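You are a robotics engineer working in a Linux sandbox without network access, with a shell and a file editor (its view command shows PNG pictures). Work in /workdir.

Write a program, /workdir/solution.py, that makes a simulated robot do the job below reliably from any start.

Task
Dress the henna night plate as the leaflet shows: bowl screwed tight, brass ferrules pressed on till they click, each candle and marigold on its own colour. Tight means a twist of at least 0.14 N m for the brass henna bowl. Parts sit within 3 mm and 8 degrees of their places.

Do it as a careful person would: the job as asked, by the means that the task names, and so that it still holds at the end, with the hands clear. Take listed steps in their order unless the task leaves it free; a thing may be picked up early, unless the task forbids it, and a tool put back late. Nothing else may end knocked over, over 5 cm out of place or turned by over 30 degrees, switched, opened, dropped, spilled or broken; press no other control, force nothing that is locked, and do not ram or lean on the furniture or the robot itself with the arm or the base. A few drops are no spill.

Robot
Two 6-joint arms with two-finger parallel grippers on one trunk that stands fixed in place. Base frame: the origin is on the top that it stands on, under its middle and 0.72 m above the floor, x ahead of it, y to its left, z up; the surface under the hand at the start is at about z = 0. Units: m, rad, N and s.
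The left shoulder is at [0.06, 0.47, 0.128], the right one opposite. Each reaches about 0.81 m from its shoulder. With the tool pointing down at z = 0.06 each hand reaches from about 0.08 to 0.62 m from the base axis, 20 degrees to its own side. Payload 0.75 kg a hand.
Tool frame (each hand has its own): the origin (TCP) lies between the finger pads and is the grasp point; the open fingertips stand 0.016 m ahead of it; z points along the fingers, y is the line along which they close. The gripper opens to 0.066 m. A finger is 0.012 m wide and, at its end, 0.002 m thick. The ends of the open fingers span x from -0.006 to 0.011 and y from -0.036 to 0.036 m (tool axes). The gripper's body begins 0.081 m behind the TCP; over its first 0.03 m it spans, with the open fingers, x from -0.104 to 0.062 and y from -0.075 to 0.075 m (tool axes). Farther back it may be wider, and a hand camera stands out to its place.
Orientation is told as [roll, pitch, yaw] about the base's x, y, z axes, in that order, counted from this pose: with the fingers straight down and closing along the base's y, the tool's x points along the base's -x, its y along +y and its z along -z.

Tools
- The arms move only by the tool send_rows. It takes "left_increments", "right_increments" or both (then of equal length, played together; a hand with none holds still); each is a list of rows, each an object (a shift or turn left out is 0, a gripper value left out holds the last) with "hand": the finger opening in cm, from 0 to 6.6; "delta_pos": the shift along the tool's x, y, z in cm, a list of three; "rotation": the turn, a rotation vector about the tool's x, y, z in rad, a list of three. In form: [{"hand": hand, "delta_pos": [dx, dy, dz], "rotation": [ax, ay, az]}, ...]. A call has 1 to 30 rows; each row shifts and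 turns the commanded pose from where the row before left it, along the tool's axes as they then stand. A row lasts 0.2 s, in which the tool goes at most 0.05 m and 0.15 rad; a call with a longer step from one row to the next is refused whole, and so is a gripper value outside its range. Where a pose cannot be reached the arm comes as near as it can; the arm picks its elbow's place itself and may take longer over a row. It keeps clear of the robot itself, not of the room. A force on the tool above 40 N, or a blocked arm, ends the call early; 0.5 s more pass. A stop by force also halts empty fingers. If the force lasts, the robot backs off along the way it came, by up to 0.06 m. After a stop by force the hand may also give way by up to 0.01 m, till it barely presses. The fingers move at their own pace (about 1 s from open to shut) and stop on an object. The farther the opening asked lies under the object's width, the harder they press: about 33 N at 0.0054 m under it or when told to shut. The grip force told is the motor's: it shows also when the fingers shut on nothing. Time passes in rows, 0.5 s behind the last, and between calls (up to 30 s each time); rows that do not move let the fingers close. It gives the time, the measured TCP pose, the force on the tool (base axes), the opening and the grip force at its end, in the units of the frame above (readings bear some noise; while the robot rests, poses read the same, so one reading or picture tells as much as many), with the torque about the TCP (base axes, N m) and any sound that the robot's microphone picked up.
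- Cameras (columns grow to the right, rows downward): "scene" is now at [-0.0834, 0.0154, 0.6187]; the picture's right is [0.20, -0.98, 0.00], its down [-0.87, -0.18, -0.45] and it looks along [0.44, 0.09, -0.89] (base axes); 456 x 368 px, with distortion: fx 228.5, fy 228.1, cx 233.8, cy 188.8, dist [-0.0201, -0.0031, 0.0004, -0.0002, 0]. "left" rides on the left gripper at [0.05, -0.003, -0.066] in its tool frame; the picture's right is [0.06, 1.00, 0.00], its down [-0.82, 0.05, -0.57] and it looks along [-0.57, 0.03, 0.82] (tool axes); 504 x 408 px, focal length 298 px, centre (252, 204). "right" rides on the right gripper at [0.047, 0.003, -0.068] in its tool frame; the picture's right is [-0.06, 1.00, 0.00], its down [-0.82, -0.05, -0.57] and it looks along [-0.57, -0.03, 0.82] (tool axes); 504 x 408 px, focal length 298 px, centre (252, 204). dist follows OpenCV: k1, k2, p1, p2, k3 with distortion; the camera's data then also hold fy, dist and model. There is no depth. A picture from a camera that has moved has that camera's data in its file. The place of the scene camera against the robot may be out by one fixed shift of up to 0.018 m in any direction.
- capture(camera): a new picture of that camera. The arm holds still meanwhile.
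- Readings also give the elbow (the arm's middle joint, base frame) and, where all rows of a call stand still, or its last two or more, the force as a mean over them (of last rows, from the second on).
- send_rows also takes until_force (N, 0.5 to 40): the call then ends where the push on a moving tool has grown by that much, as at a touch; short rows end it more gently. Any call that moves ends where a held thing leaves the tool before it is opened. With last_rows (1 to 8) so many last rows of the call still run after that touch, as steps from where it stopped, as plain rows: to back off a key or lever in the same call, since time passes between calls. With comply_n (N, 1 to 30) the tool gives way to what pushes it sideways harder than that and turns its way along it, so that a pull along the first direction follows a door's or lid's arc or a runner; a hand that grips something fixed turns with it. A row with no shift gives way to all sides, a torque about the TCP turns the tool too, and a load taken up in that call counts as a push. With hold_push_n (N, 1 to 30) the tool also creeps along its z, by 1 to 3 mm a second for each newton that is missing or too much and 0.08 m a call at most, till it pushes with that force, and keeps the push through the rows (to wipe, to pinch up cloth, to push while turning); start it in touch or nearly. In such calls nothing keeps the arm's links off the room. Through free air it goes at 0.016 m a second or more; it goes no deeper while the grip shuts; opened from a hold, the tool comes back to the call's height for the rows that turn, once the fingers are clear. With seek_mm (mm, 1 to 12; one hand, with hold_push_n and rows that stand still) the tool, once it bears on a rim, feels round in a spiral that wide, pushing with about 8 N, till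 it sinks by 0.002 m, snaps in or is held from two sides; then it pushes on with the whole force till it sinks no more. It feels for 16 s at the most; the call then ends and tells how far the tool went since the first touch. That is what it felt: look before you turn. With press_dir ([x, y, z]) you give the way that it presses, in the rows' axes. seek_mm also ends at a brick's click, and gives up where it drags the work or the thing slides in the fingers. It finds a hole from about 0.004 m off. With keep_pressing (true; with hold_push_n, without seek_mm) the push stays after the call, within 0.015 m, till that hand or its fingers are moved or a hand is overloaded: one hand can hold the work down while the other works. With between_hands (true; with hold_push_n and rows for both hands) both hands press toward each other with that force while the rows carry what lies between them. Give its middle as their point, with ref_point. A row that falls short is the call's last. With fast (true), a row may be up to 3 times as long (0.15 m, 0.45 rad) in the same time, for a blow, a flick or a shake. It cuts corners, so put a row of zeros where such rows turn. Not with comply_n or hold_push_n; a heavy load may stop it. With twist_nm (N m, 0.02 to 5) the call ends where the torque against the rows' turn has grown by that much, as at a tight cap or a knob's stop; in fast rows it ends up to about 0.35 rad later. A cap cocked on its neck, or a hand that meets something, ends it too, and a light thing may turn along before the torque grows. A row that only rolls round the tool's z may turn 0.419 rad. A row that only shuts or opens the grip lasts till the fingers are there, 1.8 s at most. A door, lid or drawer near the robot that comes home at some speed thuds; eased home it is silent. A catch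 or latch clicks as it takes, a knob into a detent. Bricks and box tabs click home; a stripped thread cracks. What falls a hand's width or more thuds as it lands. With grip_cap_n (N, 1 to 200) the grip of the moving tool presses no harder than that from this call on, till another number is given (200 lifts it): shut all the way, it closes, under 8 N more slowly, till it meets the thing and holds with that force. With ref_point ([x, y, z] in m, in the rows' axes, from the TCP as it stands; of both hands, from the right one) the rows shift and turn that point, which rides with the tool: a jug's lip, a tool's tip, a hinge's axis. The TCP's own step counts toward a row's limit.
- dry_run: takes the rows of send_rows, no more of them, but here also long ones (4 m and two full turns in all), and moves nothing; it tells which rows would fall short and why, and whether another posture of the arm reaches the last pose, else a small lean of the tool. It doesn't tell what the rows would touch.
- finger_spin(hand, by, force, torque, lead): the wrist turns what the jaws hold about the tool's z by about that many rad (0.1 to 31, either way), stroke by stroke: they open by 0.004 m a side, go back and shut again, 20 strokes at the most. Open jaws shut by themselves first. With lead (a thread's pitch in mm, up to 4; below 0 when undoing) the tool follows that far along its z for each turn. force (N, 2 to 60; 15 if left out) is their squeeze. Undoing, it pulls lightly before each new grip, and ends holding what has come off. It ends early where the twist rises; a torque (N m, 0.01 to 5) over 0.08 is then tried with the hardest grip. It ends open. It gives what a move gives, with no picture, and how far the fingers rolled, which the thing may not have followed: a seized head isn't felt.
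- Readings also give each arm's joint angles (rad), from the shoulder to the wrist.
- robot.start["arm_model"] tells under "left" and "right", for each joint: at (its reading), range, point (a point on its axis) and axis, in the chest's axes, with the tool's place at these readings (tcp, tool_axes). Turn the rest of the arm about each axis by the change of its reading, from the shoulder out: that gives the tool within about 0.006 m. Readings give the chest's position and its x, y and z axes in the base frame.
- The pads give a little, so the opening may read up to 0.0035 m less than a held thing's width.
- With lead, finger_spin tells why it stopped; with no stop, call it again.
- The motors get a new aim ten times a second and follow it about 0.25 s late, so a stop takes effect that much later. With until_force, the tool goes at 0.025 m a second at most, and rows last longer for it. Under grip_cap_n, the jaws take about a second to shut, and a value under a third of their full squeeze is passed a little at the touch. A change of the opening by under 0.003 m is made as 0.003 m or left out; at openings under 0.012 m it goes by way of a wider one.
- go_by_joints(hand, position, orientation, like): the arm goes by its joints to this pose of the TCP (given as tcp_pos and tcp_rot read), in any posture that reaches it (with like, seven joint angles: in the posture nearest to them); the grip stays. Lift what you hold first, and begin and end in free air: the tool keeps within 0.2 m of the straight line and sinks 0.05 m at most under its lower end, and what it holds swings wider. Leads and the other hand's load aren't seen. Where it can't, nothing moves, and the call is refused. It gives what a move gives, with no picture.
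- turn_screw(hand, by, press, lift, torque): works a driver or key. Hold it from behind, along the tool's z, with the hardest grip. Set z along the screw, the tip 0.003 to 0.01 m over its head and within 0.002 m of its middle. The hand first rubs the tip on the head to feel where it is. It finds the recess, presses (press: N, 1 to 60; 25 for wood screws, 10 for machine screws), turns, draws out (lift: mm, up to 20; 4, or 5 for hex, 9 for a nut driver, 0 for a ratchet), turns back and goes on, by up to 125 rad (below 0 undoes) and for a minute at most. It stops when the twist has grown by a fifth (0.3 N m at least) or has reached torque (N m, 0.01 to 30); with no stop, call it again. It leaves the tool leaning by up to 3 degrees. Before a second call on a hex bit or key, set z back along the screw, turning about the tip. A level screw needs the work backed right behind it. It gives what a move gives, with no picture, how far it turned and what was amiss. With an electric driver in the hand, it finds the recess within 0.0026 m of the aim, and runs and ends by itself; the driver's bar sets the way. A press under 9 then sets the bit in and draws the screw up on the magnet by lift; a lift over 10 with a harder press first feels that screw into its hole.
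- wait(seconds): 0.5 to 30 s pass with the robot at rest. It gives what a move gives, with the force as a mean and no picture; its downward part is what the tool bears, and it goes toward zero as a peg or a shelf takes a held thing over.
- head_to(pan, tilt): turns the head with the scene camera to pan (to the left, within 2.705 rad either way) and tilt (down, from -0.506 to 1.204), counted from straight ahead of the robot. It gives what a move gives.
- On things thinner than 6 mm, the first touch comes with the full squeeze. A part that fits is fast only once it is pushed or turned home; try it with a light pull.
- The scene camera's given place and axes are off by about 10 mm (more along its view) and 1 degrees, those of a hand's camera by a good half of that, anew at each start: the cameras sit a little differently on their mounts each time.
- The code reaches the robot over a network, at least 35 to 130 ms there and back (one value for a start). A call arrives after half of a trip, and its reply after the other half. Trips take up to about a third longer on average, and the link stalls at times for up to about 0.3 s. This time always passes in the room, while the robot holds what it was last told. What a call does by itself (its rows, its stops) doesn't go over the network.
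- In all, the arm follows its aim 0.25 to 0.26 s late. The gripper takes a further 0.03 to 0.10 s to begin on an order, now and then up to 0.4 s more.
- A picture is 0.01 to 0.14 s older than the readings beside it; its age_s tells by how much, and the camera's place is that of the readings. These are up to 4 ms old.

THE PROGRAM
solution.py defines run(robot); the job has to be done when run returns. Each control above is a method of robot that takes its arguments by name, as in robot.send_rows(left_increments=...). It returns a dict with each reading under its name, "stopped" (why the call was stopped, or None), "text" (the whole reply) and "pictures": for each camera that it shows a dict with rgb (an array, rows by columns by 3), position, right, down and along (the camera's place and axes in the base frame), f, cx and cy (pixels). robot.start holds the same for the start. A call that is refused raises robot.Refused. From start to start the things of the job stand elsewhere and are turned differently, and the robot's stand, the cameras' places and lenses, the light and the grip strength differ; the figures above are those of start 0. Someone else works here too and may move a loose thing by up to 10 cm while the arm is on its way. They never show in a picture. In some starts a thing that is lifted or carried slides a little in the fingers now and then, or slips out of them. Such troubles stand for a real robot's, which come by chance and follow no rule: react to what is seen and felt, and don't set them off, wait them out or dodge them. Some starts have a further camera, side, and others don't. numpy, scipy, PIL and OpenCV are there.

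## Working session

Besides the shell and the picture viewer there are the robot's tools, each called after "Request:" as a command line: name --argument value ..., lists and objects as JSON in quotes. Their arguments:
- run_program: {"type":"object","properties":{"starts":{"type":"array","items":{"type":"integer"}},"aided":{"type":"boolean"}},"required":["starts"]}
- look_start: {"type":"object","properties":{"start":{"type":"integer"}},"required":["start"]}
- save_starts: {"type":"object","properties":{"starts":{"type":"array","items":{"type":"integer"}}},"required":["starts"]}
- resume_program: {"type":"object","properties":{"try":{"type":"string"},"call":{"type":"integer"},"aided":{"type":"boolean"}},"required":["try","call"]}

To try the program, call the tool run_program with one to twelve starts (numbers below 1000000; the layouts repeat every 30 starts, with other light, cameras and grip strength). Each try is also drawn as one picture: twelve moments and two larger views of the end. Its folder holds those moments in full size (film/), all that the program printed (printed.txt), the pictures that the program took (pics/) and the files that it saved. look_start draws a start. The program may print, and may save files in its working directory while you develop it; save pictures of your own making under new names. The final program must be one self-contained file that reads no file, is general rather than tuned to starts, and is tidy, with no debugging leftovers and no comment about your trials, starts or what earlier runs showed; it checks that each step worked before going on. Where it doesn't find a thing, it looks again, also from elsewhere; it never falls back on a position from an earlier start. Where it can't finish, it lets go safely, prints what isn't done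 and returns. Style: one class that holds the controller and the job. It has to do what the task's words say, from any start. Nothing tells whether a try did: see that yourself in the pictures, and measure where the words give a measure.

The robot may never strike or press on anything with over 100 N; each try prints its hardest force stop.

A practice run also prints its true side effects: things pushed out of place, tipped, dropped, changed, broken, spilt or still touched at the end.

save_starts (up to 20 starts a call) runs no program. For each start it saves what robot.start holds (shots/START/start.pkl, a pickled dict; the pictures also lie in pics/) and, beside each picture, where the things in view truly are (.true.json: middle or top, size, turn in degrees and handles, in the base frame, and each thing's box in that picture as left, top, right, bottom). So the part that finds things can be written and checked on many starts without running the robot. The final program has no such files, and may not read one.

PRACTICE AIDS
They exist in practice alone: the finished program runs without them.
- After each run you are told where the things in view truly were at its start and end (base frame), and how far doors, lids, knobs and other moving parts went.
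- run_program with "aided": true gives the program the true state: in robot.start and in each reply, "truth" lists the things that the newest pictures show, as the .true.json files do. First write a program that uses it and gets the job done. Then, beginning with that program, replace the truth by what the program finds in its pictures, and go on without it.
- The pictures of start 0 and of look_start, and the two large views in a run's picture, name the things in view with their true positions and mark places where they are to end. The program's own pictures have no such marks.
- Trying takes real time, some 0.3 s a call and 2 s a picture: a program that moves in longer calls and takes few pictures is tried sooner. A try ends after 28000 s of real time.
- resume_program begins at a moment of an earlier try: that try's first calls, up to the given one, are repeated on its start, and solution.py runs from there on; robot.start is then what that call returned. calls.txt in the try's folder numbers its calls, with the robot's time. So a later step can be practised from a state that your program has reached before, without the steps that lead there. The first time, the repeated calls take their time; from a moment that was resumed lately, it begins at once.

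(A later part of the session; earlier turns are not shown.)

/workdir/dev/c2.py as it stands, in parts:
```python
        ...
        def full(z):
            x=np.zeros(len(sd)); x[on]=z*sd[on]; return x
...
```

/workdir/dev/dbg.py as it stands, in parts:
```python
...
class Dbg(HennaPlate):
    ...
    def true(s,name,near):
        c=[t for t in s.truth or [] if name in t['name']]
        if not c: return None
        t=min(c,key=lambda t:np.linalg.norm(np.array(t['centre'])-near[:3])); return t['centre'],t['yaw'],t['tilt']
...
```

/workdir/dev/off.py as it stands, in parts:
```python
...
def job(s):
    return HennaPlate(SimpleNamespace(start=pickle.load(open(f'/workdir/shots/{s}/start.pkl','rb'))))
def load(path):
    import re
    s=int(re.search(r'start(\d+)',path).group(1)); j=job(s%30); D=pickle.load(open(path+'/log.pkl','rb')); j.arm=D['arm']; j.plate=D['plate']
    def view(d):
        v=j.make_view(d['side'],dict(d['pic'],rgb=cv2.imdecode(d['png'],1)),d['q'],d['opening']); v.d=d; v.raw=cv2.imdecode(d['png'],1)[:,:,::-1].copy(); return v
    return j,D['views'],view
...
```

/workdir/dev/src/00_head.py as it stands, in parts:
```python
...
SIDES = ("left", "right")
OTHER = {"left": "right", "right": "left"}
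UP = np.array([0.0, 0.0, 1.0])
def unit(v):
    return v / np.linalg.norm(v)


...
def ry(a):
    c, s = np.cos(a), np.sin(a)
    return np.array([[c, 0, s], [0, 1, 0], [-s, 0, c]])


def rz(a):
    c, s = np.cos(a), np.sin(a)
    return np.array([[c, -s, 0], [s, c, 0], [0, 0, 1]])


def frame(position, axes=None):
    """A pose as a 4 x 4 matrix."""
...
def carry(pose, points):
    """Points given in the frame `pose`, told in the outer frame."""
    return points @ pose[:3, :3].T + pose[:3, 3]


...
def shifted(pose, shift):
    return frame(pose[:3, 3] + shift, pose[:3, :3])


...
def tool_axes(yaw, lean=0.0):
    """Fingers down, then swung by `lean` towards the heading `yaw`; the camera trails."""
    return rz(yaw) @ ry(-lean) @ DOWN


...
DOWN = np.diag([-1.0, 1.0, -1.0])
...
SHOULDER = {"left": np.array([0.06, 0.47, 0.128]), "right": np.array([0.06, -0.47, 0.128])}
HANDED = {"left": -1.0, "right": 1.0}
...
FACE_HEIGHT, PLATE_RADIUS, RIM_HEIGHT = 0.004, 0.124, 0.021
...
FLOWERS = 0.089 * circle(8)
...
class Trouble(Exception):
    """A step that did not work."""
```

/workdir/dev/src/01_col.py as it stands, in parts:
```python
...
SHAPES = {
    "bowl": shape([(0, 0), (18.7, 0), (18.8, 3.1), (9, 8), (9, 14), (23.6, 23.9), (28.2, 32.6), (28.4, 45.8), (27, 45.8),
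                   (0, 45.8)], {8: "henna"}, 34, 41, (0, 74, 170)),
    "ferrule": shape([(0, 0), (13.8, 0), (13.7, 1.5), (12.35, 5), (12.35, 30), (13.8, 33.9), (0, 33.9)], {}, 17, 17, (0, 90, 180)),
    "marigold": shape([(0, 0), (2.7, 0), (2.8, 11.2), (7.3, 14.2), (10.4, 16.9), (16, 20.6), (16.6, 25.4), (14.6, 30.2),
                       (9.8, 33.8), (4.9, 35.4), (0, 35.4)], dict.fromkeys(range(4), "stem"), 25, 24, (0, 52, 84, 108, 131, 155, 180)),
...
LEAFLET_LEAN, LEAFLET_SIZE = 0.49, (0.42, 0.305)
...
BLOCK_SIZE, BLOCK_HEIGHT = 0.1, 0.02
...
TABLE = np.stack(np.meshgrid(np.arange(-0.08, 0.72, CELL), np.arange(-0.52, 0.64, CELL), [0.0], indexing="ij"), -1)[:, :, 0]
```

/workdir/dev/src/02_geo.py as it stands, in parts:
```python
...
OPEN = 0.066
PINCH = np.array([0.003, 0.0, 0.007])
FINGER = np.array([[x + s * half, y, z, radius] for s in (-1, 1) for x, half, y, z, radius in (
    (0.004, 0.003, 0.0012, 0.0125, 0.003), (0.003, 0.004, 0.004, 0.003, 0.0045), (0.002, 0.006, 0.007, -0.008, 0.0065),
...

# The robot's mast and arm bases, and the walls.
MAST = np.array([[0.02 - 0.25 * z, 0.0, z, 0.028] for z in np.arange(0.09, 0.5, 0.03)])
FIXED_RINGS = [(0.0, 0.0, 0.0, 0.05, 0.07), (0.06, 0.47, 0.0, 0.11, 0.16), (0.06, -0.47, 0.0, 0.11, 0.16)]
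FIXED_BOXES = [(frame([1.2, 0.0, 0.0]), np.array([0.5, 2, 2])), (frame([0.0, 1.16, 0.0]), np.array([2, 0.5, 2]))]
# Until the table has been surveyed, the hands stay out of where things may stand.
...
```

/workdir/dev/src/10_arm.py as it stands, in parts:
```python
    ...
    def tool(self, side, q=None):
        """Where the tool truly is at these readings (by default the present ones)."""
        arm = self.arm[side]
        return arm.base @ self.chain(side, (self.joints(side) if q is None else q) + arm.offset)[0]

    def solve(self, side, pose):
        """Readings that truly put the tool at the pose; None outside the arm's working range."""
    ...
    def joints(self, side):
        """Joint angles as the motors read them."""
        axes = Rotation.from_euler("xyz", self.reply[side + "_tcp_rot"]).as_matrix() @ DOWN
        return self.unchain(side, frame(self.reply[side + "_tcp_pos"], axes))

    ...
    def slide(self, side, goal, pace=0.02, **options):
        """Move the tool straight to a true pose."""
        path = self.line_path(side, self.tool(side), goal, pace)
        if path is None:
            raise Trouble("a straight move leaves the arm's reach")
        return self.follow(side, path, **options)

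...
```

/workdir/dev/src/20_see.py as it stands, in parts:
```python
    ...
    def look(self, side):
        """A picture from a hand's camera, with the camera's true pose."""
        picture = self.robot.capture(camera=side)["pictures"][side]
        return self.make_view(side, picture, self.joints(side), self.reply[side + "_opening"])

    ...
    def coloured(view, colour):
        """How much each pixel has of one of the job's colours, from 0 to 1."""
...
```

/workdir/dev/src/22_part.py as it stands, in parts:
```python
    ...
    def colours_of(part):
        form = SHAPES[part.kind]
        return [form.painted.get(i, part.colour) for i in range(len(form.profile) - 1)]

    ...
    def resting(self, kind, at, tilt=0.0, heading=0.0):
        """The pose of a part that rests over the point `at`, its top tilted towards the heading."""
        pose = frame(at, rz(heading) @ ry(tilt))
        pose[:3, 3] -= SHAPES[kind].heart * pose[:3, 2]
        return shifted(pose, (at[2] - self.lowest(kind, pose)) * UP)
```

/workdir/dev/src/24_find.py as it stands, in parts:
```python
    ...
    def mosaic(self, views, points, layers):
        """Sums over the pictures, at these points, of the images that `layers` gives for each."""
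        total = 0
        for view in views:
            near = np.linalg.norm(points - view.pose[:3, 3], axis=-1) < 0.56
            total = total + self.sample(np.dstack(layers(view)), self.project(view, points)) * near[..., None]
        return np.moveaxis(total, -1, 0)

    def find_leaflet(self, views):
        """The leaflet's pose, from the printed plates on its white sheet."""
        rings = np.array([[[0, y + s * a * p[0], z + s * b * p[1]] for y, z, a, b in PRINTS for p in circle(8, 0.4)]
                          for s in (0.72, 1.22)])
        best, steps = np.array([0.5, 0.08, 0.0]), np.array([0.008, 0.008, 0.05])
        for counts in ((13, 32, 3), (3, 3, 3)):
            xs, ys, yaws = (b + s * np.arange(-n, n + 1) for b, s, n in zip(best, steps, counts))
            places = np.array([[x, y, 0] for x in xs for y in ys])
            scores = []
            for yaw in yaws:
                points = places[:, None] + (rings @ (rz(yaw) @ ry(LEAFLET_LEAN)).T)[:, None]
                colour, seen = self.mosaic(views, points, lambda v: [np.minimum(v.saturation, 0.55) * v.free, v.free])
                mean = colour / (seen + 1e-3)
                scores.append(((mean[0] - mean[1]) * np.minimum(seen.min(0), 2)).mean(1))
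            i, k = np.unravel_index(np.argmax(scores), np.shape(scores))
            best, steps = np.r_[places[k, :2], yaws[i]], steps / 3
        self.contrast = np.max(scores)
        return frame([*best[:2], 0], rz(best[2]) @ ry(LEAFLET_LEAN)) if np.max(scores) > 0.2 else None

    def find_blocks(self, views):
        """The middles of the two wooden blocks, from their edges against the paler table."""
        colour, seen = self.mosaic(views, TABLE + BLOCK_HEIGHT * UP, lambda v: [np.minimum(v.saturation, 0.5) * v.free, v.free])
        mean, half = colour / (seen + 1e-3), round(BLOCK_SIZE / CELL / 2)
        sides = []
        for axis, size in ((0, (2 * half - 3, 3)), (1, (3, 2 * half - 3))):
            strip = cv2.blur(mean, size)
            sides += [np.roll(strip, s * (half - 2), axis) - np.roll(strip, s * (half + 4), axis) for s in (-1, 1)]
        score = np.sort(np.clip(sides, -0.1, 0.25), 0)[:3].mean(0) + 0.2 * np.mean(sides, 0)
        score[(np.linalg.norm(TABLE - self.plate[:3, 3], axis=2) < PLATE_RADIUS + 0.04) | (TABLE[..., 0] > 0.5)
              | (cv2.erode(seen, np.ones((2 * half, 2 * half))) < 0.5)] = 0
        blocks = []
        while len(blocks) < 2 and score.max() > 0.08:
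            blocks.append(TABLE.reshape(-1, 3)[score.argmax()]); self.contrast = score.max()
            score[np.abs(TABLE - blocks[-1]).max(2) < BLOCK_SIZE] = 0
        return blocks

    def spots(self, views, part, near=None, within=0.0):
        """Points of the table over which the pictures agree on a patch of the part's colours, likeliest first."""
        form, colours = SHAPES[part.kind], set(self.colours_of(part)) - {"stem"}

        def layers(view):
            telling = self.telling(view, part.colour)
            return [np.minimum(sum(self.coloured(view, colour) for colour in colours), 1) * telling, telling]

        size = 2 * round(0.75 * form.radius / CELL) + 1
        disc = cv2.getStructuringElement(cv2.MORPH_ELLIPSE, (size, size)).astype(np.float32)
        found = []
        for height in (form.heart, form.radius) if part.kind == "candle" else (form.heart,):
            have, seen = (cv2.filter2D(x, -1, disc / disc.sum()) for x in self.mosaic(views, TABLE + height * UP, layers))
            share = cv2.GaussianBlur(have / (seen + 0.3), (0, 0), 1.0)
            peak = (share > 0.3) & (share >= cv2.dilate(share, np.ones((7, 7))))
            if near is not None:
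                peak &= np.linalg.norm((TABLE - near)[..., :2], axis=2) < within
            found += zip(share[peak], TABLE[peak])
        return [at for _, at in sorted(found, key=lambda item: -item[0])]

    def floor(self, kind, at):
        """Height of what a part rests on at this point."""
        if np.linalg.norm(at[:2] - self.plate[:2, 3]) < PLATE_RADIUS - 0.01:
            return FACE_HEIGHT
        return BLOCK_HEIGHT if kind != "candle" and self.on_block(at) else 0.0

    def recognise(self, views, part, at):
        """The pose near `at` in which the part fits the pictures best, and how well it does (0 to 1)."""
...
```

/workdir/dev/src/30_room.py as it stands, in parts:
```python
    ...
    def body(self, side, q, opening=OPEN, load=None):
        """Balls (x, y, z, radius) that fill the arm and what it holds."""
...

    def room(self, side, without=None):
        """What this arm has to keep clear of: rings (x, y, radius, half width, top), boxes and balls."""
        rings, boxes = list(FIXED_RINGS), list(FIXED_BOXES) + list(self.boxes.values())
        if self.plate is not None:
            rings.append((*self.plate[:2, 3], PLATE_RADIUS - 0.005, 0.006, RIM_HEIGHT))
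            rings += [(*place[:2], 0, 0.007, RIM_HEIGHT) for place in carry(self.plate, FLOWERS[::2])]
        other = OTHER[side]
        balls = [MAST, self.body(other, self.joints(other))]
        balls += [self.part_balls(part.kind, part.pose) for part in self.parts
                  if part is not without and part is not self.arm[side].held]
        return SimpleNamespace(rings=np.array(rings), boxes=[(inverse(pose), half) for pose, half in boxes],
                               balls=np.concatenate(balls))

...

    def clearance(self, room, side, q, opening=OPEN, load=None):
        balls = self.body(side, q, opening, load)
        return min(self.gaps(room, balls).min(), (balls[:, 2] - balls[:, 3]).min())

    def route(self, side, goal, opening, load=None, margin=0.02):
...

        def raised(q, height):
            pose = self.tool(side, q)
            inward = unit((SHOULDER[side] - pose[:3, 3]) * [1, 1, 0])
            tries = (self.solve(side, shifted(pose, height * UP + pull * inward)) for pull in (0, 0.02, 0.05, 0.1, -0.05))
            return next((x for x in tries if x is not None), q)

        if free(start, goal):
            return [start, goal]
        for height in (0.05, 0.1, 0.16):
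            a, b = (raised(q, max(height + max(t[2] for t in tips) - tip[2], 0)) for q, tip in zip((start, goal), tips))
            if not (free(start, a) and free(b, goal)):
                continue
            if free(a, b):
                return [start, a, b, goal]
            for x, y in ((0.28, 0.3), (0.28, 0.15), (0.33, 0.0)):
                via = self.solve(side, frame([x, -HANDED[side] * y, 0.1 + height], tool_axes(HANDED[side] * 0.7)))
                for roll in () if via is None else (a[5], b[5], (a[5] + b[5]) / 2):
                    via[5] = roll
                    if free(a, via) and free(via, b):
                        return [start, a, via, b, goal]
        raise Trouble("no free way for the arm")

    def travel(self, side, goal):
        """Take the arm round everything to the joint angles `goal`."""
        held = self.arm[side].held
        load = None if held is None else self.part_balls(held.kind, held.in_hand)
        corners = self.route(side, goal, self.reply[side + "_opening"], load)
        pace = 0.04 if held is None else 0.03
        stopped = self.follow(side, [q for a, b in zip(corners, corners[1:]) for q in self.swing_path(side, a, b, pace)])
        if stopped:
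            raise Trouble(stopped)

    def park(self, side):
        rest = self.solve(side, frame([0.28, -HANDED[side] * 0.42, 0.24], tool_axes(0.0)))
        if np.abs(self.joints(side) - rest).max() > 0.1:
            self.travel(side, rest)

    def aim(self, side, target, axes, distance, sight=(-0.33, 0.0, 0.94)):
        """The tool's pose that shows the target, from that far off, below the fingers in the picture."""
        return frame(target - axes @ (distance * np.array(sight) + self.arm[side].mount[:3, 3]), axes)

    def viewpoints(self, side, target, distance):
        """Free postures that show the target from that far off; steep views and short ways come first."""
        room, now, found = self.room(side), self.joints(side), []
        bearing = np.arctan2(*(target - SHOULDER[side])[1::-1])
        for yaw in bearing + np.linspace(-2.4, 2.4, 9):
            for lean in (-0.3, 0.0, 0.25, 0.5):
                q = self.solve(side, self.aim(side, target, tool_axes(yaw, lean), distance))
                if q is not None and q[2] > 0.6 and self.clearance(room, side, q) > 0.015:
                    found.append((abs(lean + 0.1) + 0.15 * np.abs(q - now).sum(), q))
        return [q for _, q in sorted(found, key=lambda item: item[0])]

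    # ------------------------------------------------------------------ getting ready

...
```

```bash
cd /workdir; python3 - <<'E'
p='dev/src/24_find.py'; s=open(p).read()
s=s.replace('''        form, colours = SHAPES[part.kind], set(self.colours_of(part)) - {"stem"}
''','''        form, colours = SHAPES[part.kind], set(self.colours_of(part))
''')
s=s.replace('''            return [np.minimum(sum(self.coloured(view, colour) for colour in colours), 1) * telling, telling]
''','''            return [sum(self.coloured(view, colour) for colour in these) * telling
                    for these in (colours, colours - {"stem"})] + [telling]
''')
s=s.replace('''            have, seen = (cv2.filter2D(x, -1, disc / disc.sum()) for x in self.mosaic(views, TABLE + height * UP, layers))
            share = cv2.GaussianBlur(have / (seen + 0.3), (0, 0), 1.0)
''','''            every, own, seen = (cv2.filter2D(x, -1, disc / disc.sum()) for x in self.mosaic(views, TABLE + height * UP, layers))
            share = cv2.GaussianBlur(np.minimum(every, 4 * own) / (seen + 0.3), (0, 0), 1.0)
''')
s=s.replace("        self.contrast = np.max(scores)\n","").replace("; self.contrast = score.max()","")
open(p,'w').write(s)
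p='dev/src/02_geo.py'; s=open(p).read()
s=s.replace('PINCH = np.array([0.003, 0.0, 0.007])\n','')
s=s.replace('''FIXED_BOXES = [(frame([1.2, 0.0, 0.0]), np.array([0.5, 2, 2])), (frame([0.0, 1.16, 0.0]), np.array([2, 0.5, 2]))]''','''FIXED_BOXES = [(frame([1.25, 0.0, 0.0]), np.array([0.5, 2, 2])), (frame([0.0, 1.16, 0.0]), np.array([2, 0.5, 2])),
               (frame([0.5, -1.09, 0.0]), np.array([0.33, 0.5, 0.13])), (frame([0.7, -1.0, 0.0], ry(0.49)), np.array([0.18, 0.5, 0.4]))]''')
s=s.replace("# The robot's mast and arm bases, and the walls.","# The robot's mast and arm bases, the walls, and the neighbouring work place on the right.")
s+='''
# Grips. An angle is the tool's lean against the part's axis; the costs weigh against one more regrip.
ANGLES = np.arange(-170, 181, 10)
PINCH = {"bowl": (0.003, 0, 0.007), "ferrule": (0.003, 0, 0.007), "marigold": (0.003, 0, 0.006), "candle": (0.003, 0, 0.01)}
SPAN = {"bowl": OPEN, "ferrule": 0.042, "marigold": 0.048, "candle": 0.034}
FITTING = {"bowl": {0: 0.0},
           "ferrule": {-20: 0.4, -10: 0.2, 0: 0.0, 10: 0.0, 20: 0.1, 30: 0.4},
           "marigold": {-40: 1.2, 0: 0.8, 10: 0.5, 20: 0.2, 30: 0.0, 40: 0.1, 50: 0.3},
           "candle": {-40: 0.8, -20: 0.4, 0: 0.2, 10: 0.1, 20: 0.0, 30: 0.1, 40: 0.3, 50: 0.7}}
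LYING = {"bowl": 74, "ferrule": 90, "marigold": 84, "candle": 90}
'''
open(p,'w').write(s)
p='dev/src/30_room.py'; s=open(p).read()
s=s.replace('''        balls = [MAST, self.body(other, self.joints(other))]
''','''        balls = [MAST] + ([] if alone else [self.body(other, self.joints(other))])
''').replace("def room(self, side, without=None):","def room(self, side, without=None, alone=False):")
s=s.replace("if part is not without and part is not self.arm[side].held]","if part.pose is not None and part is not without and part is not self.arm[side].held]")
a=s.index("    def clearance("); b=s.index("        def raised(")
s=s[:a]+'''    def clearances(self, room, side, q, opening=OPEN, load=None):
        """The arm's distance from the things in the room, and from the table."""
        balls = self.body(side, q, opening, load)
        return np.array([self.gaps(room, balls).min(), (balls[:, 2] - balls[:, 3]).min()])

    def route(self, side, goal, opening, load=None):
        """Corners, in joint space, of a free way from here to the goal. The margins taper towards its ends."""
        room, start = self.room(side), self.joints(side)
        ends = [self.clearances(room, side, q, opening, load) - 0.003 for q in (start, goal)]
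        tips = [self.tool(side, q)[:3, 3] for q in (start, goal)]

        def free(a, b):
            steps = int(np.abs((b - a) * [0.6, 0.6, 0.5, 0.25, 0.25, 0.12]).sum() / 0.02) + 2
            for s in sorted(np.linspace(0, 1, steps + 1)[1:], key=lambda s: abs(s - 0.5)):
                q = a + s * (b - a)
                tip = self.tool(side, q)[:3, 3]
                need = np.min([[0.02, 0.055]] + [end + [0.15, 0.3] * np.linalg.norm(tip - at, keepdims=True)
                                                 for end, at in zip(ends, tips)], 0)
                if np.any(self.clearances(room, side, q, opening, load) < need):
                    return False
            return True

'''+s[b:]
s=s.replace("self.clearance(room, side, q) >","self.clearances(room, side, q).min() >")
s=s.replace("pace = 0.04 if held is None else 0.03","pace = 0.04 if held is None else 0.022")
s=s.replace("for height in (0.05, 0.1, 0.16):","for height in (0.025, 0.05, 0.1, 0.16):")
a=s.index("    # ------------------------------------------------------------------ getting ready")
ready=s[a:]; s=s[:a].rstrip()+"\n"
open(p,'w').write(s); open('dev/src/40_ready.py','w').write("\n"+ready)
E
cat > dev/src/44_survey.py <<'E'

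    # ------------------------------------------------------------------ surveying the table

    def in_sight(self, side, q, points):
        """Which points the camera shows from near by, steeply and clear of the open fingers."""
        camera = self.tool(side, q) @ self.arm[side].mount
        offset = points - camera[:3, 3]
        seen, distance = offset @ camera[:3, :3], np.linalg.norm(offset, axis=1)
        u, v = (seen[:, :2] / np.maximum(seen[:, 2:], 1e-3)).T
        return ((np.abs(u) < 0.75) & (np.abs(v) < 0.6) & ((v < -0.3) | (np.abs(u) < 0.28))
                & (distance < 0.48) & (-offset[:, 2] > 0.65 * distance))

    def sweep(self, side, points, distance, most):
        """Pictures that show as many as may be of these points twice."""
        self.park(OTHER[side])
        self.open(side, OPEN)
        room, postures = self.room(side), []
        for target in self.random.choice(points, 500):
            axes = tool_axes(self.random.uniform(-np.pi, np.pi), self.random.uniform(-0.45, 0.35))
            q = self.solve(side, self.aim(side, target, axes, distance))
            if q is not None and q[2] > 0.6 and self.clearances(room, side, q).min() > 0.025:
                postures.append(q)
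        shows = np.array([self.in_sight(side, q, points) for q in postures]).reshape(-1, len(points))
        eyes = np.array([carry(self.tool(side, q), self.arm[side].mount[:3, 3]) for q in postures])
        need, chosen = np.full(len(points), 2), []
        while len(chosen) < most and len(postures) and (shows @ need**2).max() > 0.02 * len(points):
            best = (shows @ need**2).argmax()
            chosen.append(postures[best])
            need = np.maximum(need - shows[best], 0)
            shows[np.linalg.norm(eyes - eyes[best], axis=1) < 0.2 * distance] = False
        return self.visit(side, sorted(chosen, key=lambda q: q[5]))

    def visit(self, side, postures):
        """A picture in each of these postures that the arm can get to."""
        views = []
        for q in postures:
            try:
                self.travel(side, q)
            except NoWay:
                continue
            views.append(self.look(side))
        return views

    def sweep_table(self):
        """Pictures of the whole work place, each arm taking its own half."""
        points = TABLE[10:-20:8, 22:-18:8].reshape(-1, 3)
        for base in [np.zeros(3), *SHOULDER.values()]:
            points = points[np.linalg.norm((points - base)[:, :2], axis=1) > (0.12 if base.any() else 0.06)]
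        return [view for side in SIDES
                for view in self.sweep(side, points[HANDED[side] * (points[:, 1] - 0.05) < 0.02], 0.35, 8)]

    def assign(self, views, parts, near=None, within=0.0):
        """Give each of these like parts the pose of one that the pictures show and that isn't accounted for."""
        kind, found = parts[0].kind, []
        others = [self.middle(p.kind, p.pose) for p in self.parts if p.pose is not None and not any(p is x for x in parts)]
        spots = [at for at in self.spots(views, parts[0], near, within)
                 if all(np.linalg.norm((at - other)[:2]) > 0.012 for other in others)]
        for pose, quality in sorted((self.recognise(views, parts[0], at) for at in spots[:len(parts) + 6]), key=lambda f: -f[1]):
            middle = self.middle(kind, pose)
            if quality > SURE[kind] and all(np.linalg.norm(middle - other) > 0.016 for other in others):
                found.append(pose)
                others.append(middle)
        for part, pose in zip(parts, found + [None] * len(parts)):
            part.pose = pose

    def survey(self):
        """Find the leaflet, the blocks and the parts; what doesn't show is looked for again from elsewhere."""
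        self.parts = [SimpleNamespace(kind=kind, colour=colour, pose=None, in_hand=None, place=None)
                      for kind, colour, count in PARTS for _ in range(count)]
        views = []
        for _ in range(3):
            views += self.sweep_table()
            self.leaflet, self.blocks = self.find_leaflet(views), self.find_blocks(views)
            for kind, colour, _ in PARTS:
                self.assign(views, [p for p in self.parts if (p.kind, p.colour) == (kind, colour)])
            if self.leaflet is not None and len(self.blocks) == 2 and all(p.pose is not None for p in self.parts):
                break
        if self.leaflet is not None:
            width, height = LEAFLET_SIZE
            self.boxes["leaflet"] = (self.leaflet @ frame([0.1, 0, height / 2]), np.array([0.1, width / 2, height / 2]) + 0.004)
        del self.boxes["table"]
        for i, block in enumerate(self.blocks):
            self.boxes[i] = (frame(block), np.array([BLOCK_SIZE / 2 + 0.003, BLOCK_SIZE / 2 + 0.003, BLOCK_HEIGHT]))
E
cat > dev/src/50_plan.py <<'E'

    # ------------------------------------------------------------------ choosing grips

    @staticmethod
    def grasp(kind, pose, spin, angle):
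        """The tool's pose for a grip on the part, `spin` round its axis and leaning by `angle` degrees against it."""
        axis = pose[:3, 2]
        upright = abs(axis[2]) > 0.995
        own = (np.eye(3) if axis[2] > 0 else DOWN) if upright else rz(np.arctan2(axis[1], axis[0])) @ ry(np.arccos(axis[2]))
        axes = own @ tool_axes(spin, np.radians(angle))
        return frame(pose[:3, 3] + SHAPES[kind].grip * axis - axes @ PINCH[kind], axes)

    def backed_off(self, side, tool, way, distance):
        """Joint angles with the tool moved that far along `way`, or as far as the arm's reach allows."""
        inward = unit((SHOULDER[side] - tool[:3, 3]) * [1, 1, 0])
        tries = (self.solve(side, shifted(tool, share * distance * way + pull * inward))
                 for share, pull in ((1, 0), (0.8, 0), (0.7, 0.004)))
        return next((q for q in tries if q is not None and q[2] > 0.47), None)

    def grasp_cost(self, room, side, kind, tool):
        """How awkward a grip is; None if the hand can't get there and away again."""
        lean, cant = np.arccos(-tool[2, 2]), abs(tool[2, 1])
        q = self.solve(side, tool) if lean < 0.96 and cant < 0.4 else None
        if q is None or abs(q[5]) > 2.8:
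            return None
        back, above = self.backed_off(side, tool, -tool[:3, 2], 0.045), self.backed_off(side, tool, UP, 0.04)
        if back is None or above is None or max(np.abs(x - q).max() for x in (back, above)) > 0.6:
            return None
        gap, height = self.clearances(room, side, q, SPAN[kind])
        if gap < 0.001 or height < 0.001:
            return None
        gap = min(gap, *(self.clearances(room, side, x, SPAN[kind])[0] for x in (back, above)))
        if gap < 0.001:
            return None
        return (0.25 * lean**2 + 2 * cant + 0.6 * max(1 - gap / 0.015, 0) ** 2 + 1.5 * max(0.85 - q[2], 0)
                + max(0.55 - q[4], 0) + 0.01 * q[5] ** 2 + 0.03 * q[3] ** 2)

    def holds(self, rooms, kind, pose, angles=ANGLES):
        """For each (side, angle) that can take the part at this pose, the least cost and its spin."""
        found = {}
        lying = abs(pose[2, 2]) < 0.995
        spins = np.add.outer([0, np.pi], [0, -0.18, 0.18, -0.36, 0.36]).ravel() if lying else np.arange(24) * np.pi / 12
        for side, room in rooms.items():
            for angle in angles if np.linalg.norm((pose[:3, 3] - SHOULDER[side])[:2]) < 0.78 else ():
                for spin in spins:
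                    best = found.get((side, angle), (np.inf,))[0]
                    if lying and 2 * abs(np.sin(spin)) >= best:
                        continue
                    cost = self.grasp_cost(room, side, kind, self.grasp(kind, pose, spin, angle))
                    if cost is not None and cost < best:
                        found[side, angle] = (cost, spin)
        return found

    def free_spots(self, room, near, count=5):
        """Open places on the table for putting a part down, the handiest for both arms first."""
        points = TABLE[45:150:4, 45:230:4].reshape(-1, 3)
        gaps = self.gaps(room, np.c_[points + 0.012 * UP, np.zeros(len(points))])
        reach = np.array([np.linalg.norm((points - shoulder)[:, :2], axis=1) for shoulder in SHOULDER.values()])
        score = (np.minimum(gaps, 0.07) - 0.2 * np.maximum(reach.max(0) - 0.58, 0) - 0.4 * np.maximum(reach.min(0) - 0.48, 0)
                 - 0.03 * np.linalg.norm(points - near, axis=1) - np.maximum(0.15 - np.linalg.norm(points, axis=1), 0))
        score[(gaps < 0.035) | (np.linalg.norm(points - self.plate[:3, 3], axis=1) < PLATE_RADIUS)] = -np.inf
        spots = []
        while len(spots) < count and score.max() > -np.inf:
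            spots.append(points[score.argmax()])
            score[np.linalg.norm(points - spots[-1], axis=1) < 0.09] = -np.inf
        return spots

    def plan(self, part, seat):
        """The first move of the cheapest way to get a part to its seat, by way of the table if need be.

        Returns the side, the angle, the spin of the grip, and the pose on the table to go to (None for the seat).
        """
        kind = part.kind
        rooms = {side: self.room(side, part, alone=True) for side in SIDES}
        start = self.holds(rooms, kind, part.pose)
        onward = {hold: (cost + FITTING[kind][hold[1]], None)
                  for hold, (cost, _) in self.holds(rooms, kind, seat, FITTING[kind]).items()}

        def best():
            return min(((start[hold][0] + onward[hold][0], hold) for hold in start if hold in onward), default=(np.inf, None))

        spots, stops = self.free_spots(rooms["left"], part.pose[:3, 3]), []
        for tilt, headings, good in ((0, 1, 1.5), (LYING[kind], 8, 3.0)):
            if best()[0] < good:
                break
            poses = [self.resting(kind, at, np.radians(tilt), h * np.pi / 4) for at in spots for h in range(headings)]
            risk = 2.0 if kind == "marigold" and not tilt else 1.0
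            stops += [(pose, risk, self.holds(rooms, kind, pose)) for pose in poses]
            for pose, risk, there in stops * 3:
                rest = min((there[hold][0] + onward[hold][0] for hold in there if hold in onward), default=np.inf)
                for hold, (cost, _) in there.items():
                    if cost + risk + rest < onward.get(hold, (np.inf,))[0]:
                        onward[hold] = (cost + risk + rest, pose)
        cost, hold = best()
        if hold is None:
            raise Trouble(f"no grip gets the {kind} to its place")
        return SimpleNamespace(side=hold[0], angle=hold[1], spin=start[hold][1], stop=onward[hold][1], cost=cost)
E
cat >> dev/src/01_col.py <<'E'
SURE = {"bowl": 0.16, "ferrule": 0.2, "marigold": 0.27, "candle": 0.25}
E
cat >> dev/src/00_head.py <<'E'


class NoWay(Trouble):
    """A pose that the arm can't get to."""
E
sed -i 's/raise Trouble("no free way for the arm")/raise NoWay("no free way for the arm")/' dev/src/30_room.py
sed -i 's/raise Trouble("a straight move/raise NoWay("a straight move/' dev/src/10_arm.py
cat > dev/t8.py <<'E'
# planner on all 30 layouts (truth from the shots; random headings)
exec(open('/workdir/dev/off.py').read())
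K={'brass henna bowl':'bowl','candle ferrule':'ferrule','plastic marigold':'marigold','candle':'candle'}
def layout(n,rng):
    j=job(n); T={}
    for f in glob.glob(f'/workdir/shots/{n}/pics/*.true.json'):
        for t in json.load(open(f))['things']: T[t['name'],tuple(t['centre'])]=t
    T=list(T.values()); j.boxes={}
    for t in T:
        c=np.array(t['centre'])
        if t['name']=='henna night plate': j.plate=frame([c[0],c[1],0.004],rz(np.radians(t['yaw'])))
        if t['name']=='leaflet' and c[1]>-0.4:
            R=rz(np.radians(t['yaw']+90)); j.leaflet=frame(np.r_[c[:2],0]-0.0965*R[:,0],R@ry(0.49)); j.boxes['leaflet']=(j.leaflet@frame([0.1,0,0.1525]),np.array([0.104,0.214,0.156]))
    C=[t['centre'] for t in T if t['name']=='candle']
    if j.plate is None or len(C)<4: return None
    b=np.r_[np.mean(C,0)[:2],0]; j.blocks=[b,np.array([0.265,b[1]+0.5,0])]
    for i,b in enumerate(j.blocks): j.boxes[i]=(frame(b),np.array([0.053,0.053,0.02]))
    for t in T:
        if t['name'] in K:
            k=K[t['name']]; at=np.r_[t['centre'][:2],0]; at[2]=j.floor(k,at)
            j.parts.append(SimpleNamespace(kind=k,colour='x',pose=j.resting(k,at,np.radians(t['tilt']),rng.uniform(0,6.28)),place=None))
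    return j
if __name__=='__main__':
  rng=np.random.default_rng(1)
  for n in map(int,sys.argv[1:]):
    j=layout(n,rng)
    if j is None: continue
    out=[]; t0=time.time()
    for kind,places in (('bowl',[None]),('ferrule',[1,3,5,7]),('marigold',[0,2,4,6]),('candle',[1,3,5,7])):
        for part,pl in zip([p for p in j.parts if p.kind==kind],places):
            seat=j.plate@frame((np.zeros(3) if pl is None else FLOWERS[pl])+{'candle':0.016,'marigold':0.008}.get(kind,0)*UP); s=''
            for k in range(5):
                try: m=j.plan(part,seat)
                except Trouble as e: s+='FAIL'+str(part.pose[:2,3].round(2)); break
                s+='%s%d'%(m.side[0],m.angle)+('' if k else '(%.1f)'%m.cost)
                if m.stop is None: break
                part.pose=m.stop; s+='^' if m.stop[2,2]>0.9 else '_'
            part.pose=seat; out.append(kind[0].upper()+':'+s)
    print(n,' '.join(out),'%.0fs'%(time.time()-t0),flush=True)
E
(python3 dev/t8.py 0 1 2 3 4 > /tmp/a.txt &  python3 dev/t8.py 5 6 7 9 10 >/tmp/b.txt; wait; cat /tmp/a.txt /tmp/b.txt)
```

```text
0 B:l0(0.0) F:r-40(1.4)^l10 F:r-40(1.5)^l10 F:r50(1.5)^l0 F:r-100(2.5)_r-40^r0 M:l30(0.2) M:l30(0.2) M:l30(0.2) M:l30(0.2) C:r20(0.1) C:r30(0.3) C:r20(0.1) C:r20(0.1) 23s
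1 B:l0(0.0) F:r50(1.5)^l10 F:r-40(1.5)^l0 F:r-40(1.4)^l0 F:r50(2.0)^r0 M:l30(0.2) M:l30(0.2) M:l30(0.2) M:l30(0.2) C:r20(0.1) C:r40(0.6) C:r20(0.1) C:r20(0.1) 17s
2 B:l0(0.0) F:r50(1.5)^l10 F:r50(1.6)^l10 F:r-40(1.6)^r0 F:r50(1.4)^l10 M:r-130(2.0)_l40 M:l30(0.2) M:l30(0.2) M:l30(0.3) C:l30(0.3) C:r20(0.2) C:r20(0.1) C:r20(0.1) 21s
3 B:l0(0.0) F:r50(1.9)^r0 F:r50(1.5)^l10 F:r-90(2.5)_r50^l0 F:r-40(1.5)^r10 M:l30(0.2) M:l-130(2.2)_r40 M:l30(0.2) M:l30(0.2) C:r20(0.1) C:r20(0.1) C:r20(0.1) C:r20(0.1) 26s
4 B:l0(0.0) F:r-40(1.4)^r0 F:r-80(2.5)_l-40^l0 F:l50(1.8)^r10 F:r50(1.6)^r0 M:l30(0.2) M:l30(0.2) M:r30(0.2) M:l30(0.2) C:r20(0.1) C:r20(0.1) C:r20(0.1) C:r20(0.1) 21s
5 B:l0(0.0) F:r-40(1.4)^l10 F:l120(2.6)_r50^l0 F:r50(1.4)^l0 F:FAIL[ 0.35 -0.14] M:l30(0.2) M:l30(0.2) M:l30(0.2) M:l30(0.2) C:r20(0.1) C:l40(0.6) C:r30(0.5) C:r20(0.1) 25s
6 B:l0(0.0) F:l50(1.5)^r0 F:r90(2.4)_l-40^l0 F:r-40(1.8)^l0 F:r-40(1.5)^r0 M:l30(0.2) M:l30(0.2) M:FAIL[0.18 0.23] M:l30(0.2) C:r20(0.1) C:r30(0.3) C:r20(0.1) C:r20(0.1) 27s
7 B:l0(0.1) F:FAIL[ 0.43 -0.3 ] F:r90(2.4)_r50^l0 F:r-90(2.5)_r50^l0 F:r50(1.5)^l0 M:l30(0.2) M:l30(0.2) M:l30(0.2) M:l30(0.2) C:r20(0.1) C:r20(0.1) C:r20(0.1) C:r20(0.1) 27s
9 B:l0(0.0) F:r90(2.4)_r50^r0 F:r50(1.5)^l0 F:r50(2.1)^l0 F:r-90(2.4)_r-40^r0 M:l30(0.2) M:l30(0.2) M:r30(0.1) M:l30(0.2) C:r20(0.1) C:r30(0.3) C:r20(0.1) C:r20(0.1) 27s
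10 B:l0(0.0) F:r-40(1.6)^r0 F:r50(1.5)^l10 F:r50(1.6)^l0 F:r-40(1.5)^r10 M:l30(0.3) M:l30(0.2) M:l30(0.2) M:l30(0.2) C:r20(0.1) C:r20(0.1) C:r20(0.1) C:r20(0.1) 17s
```

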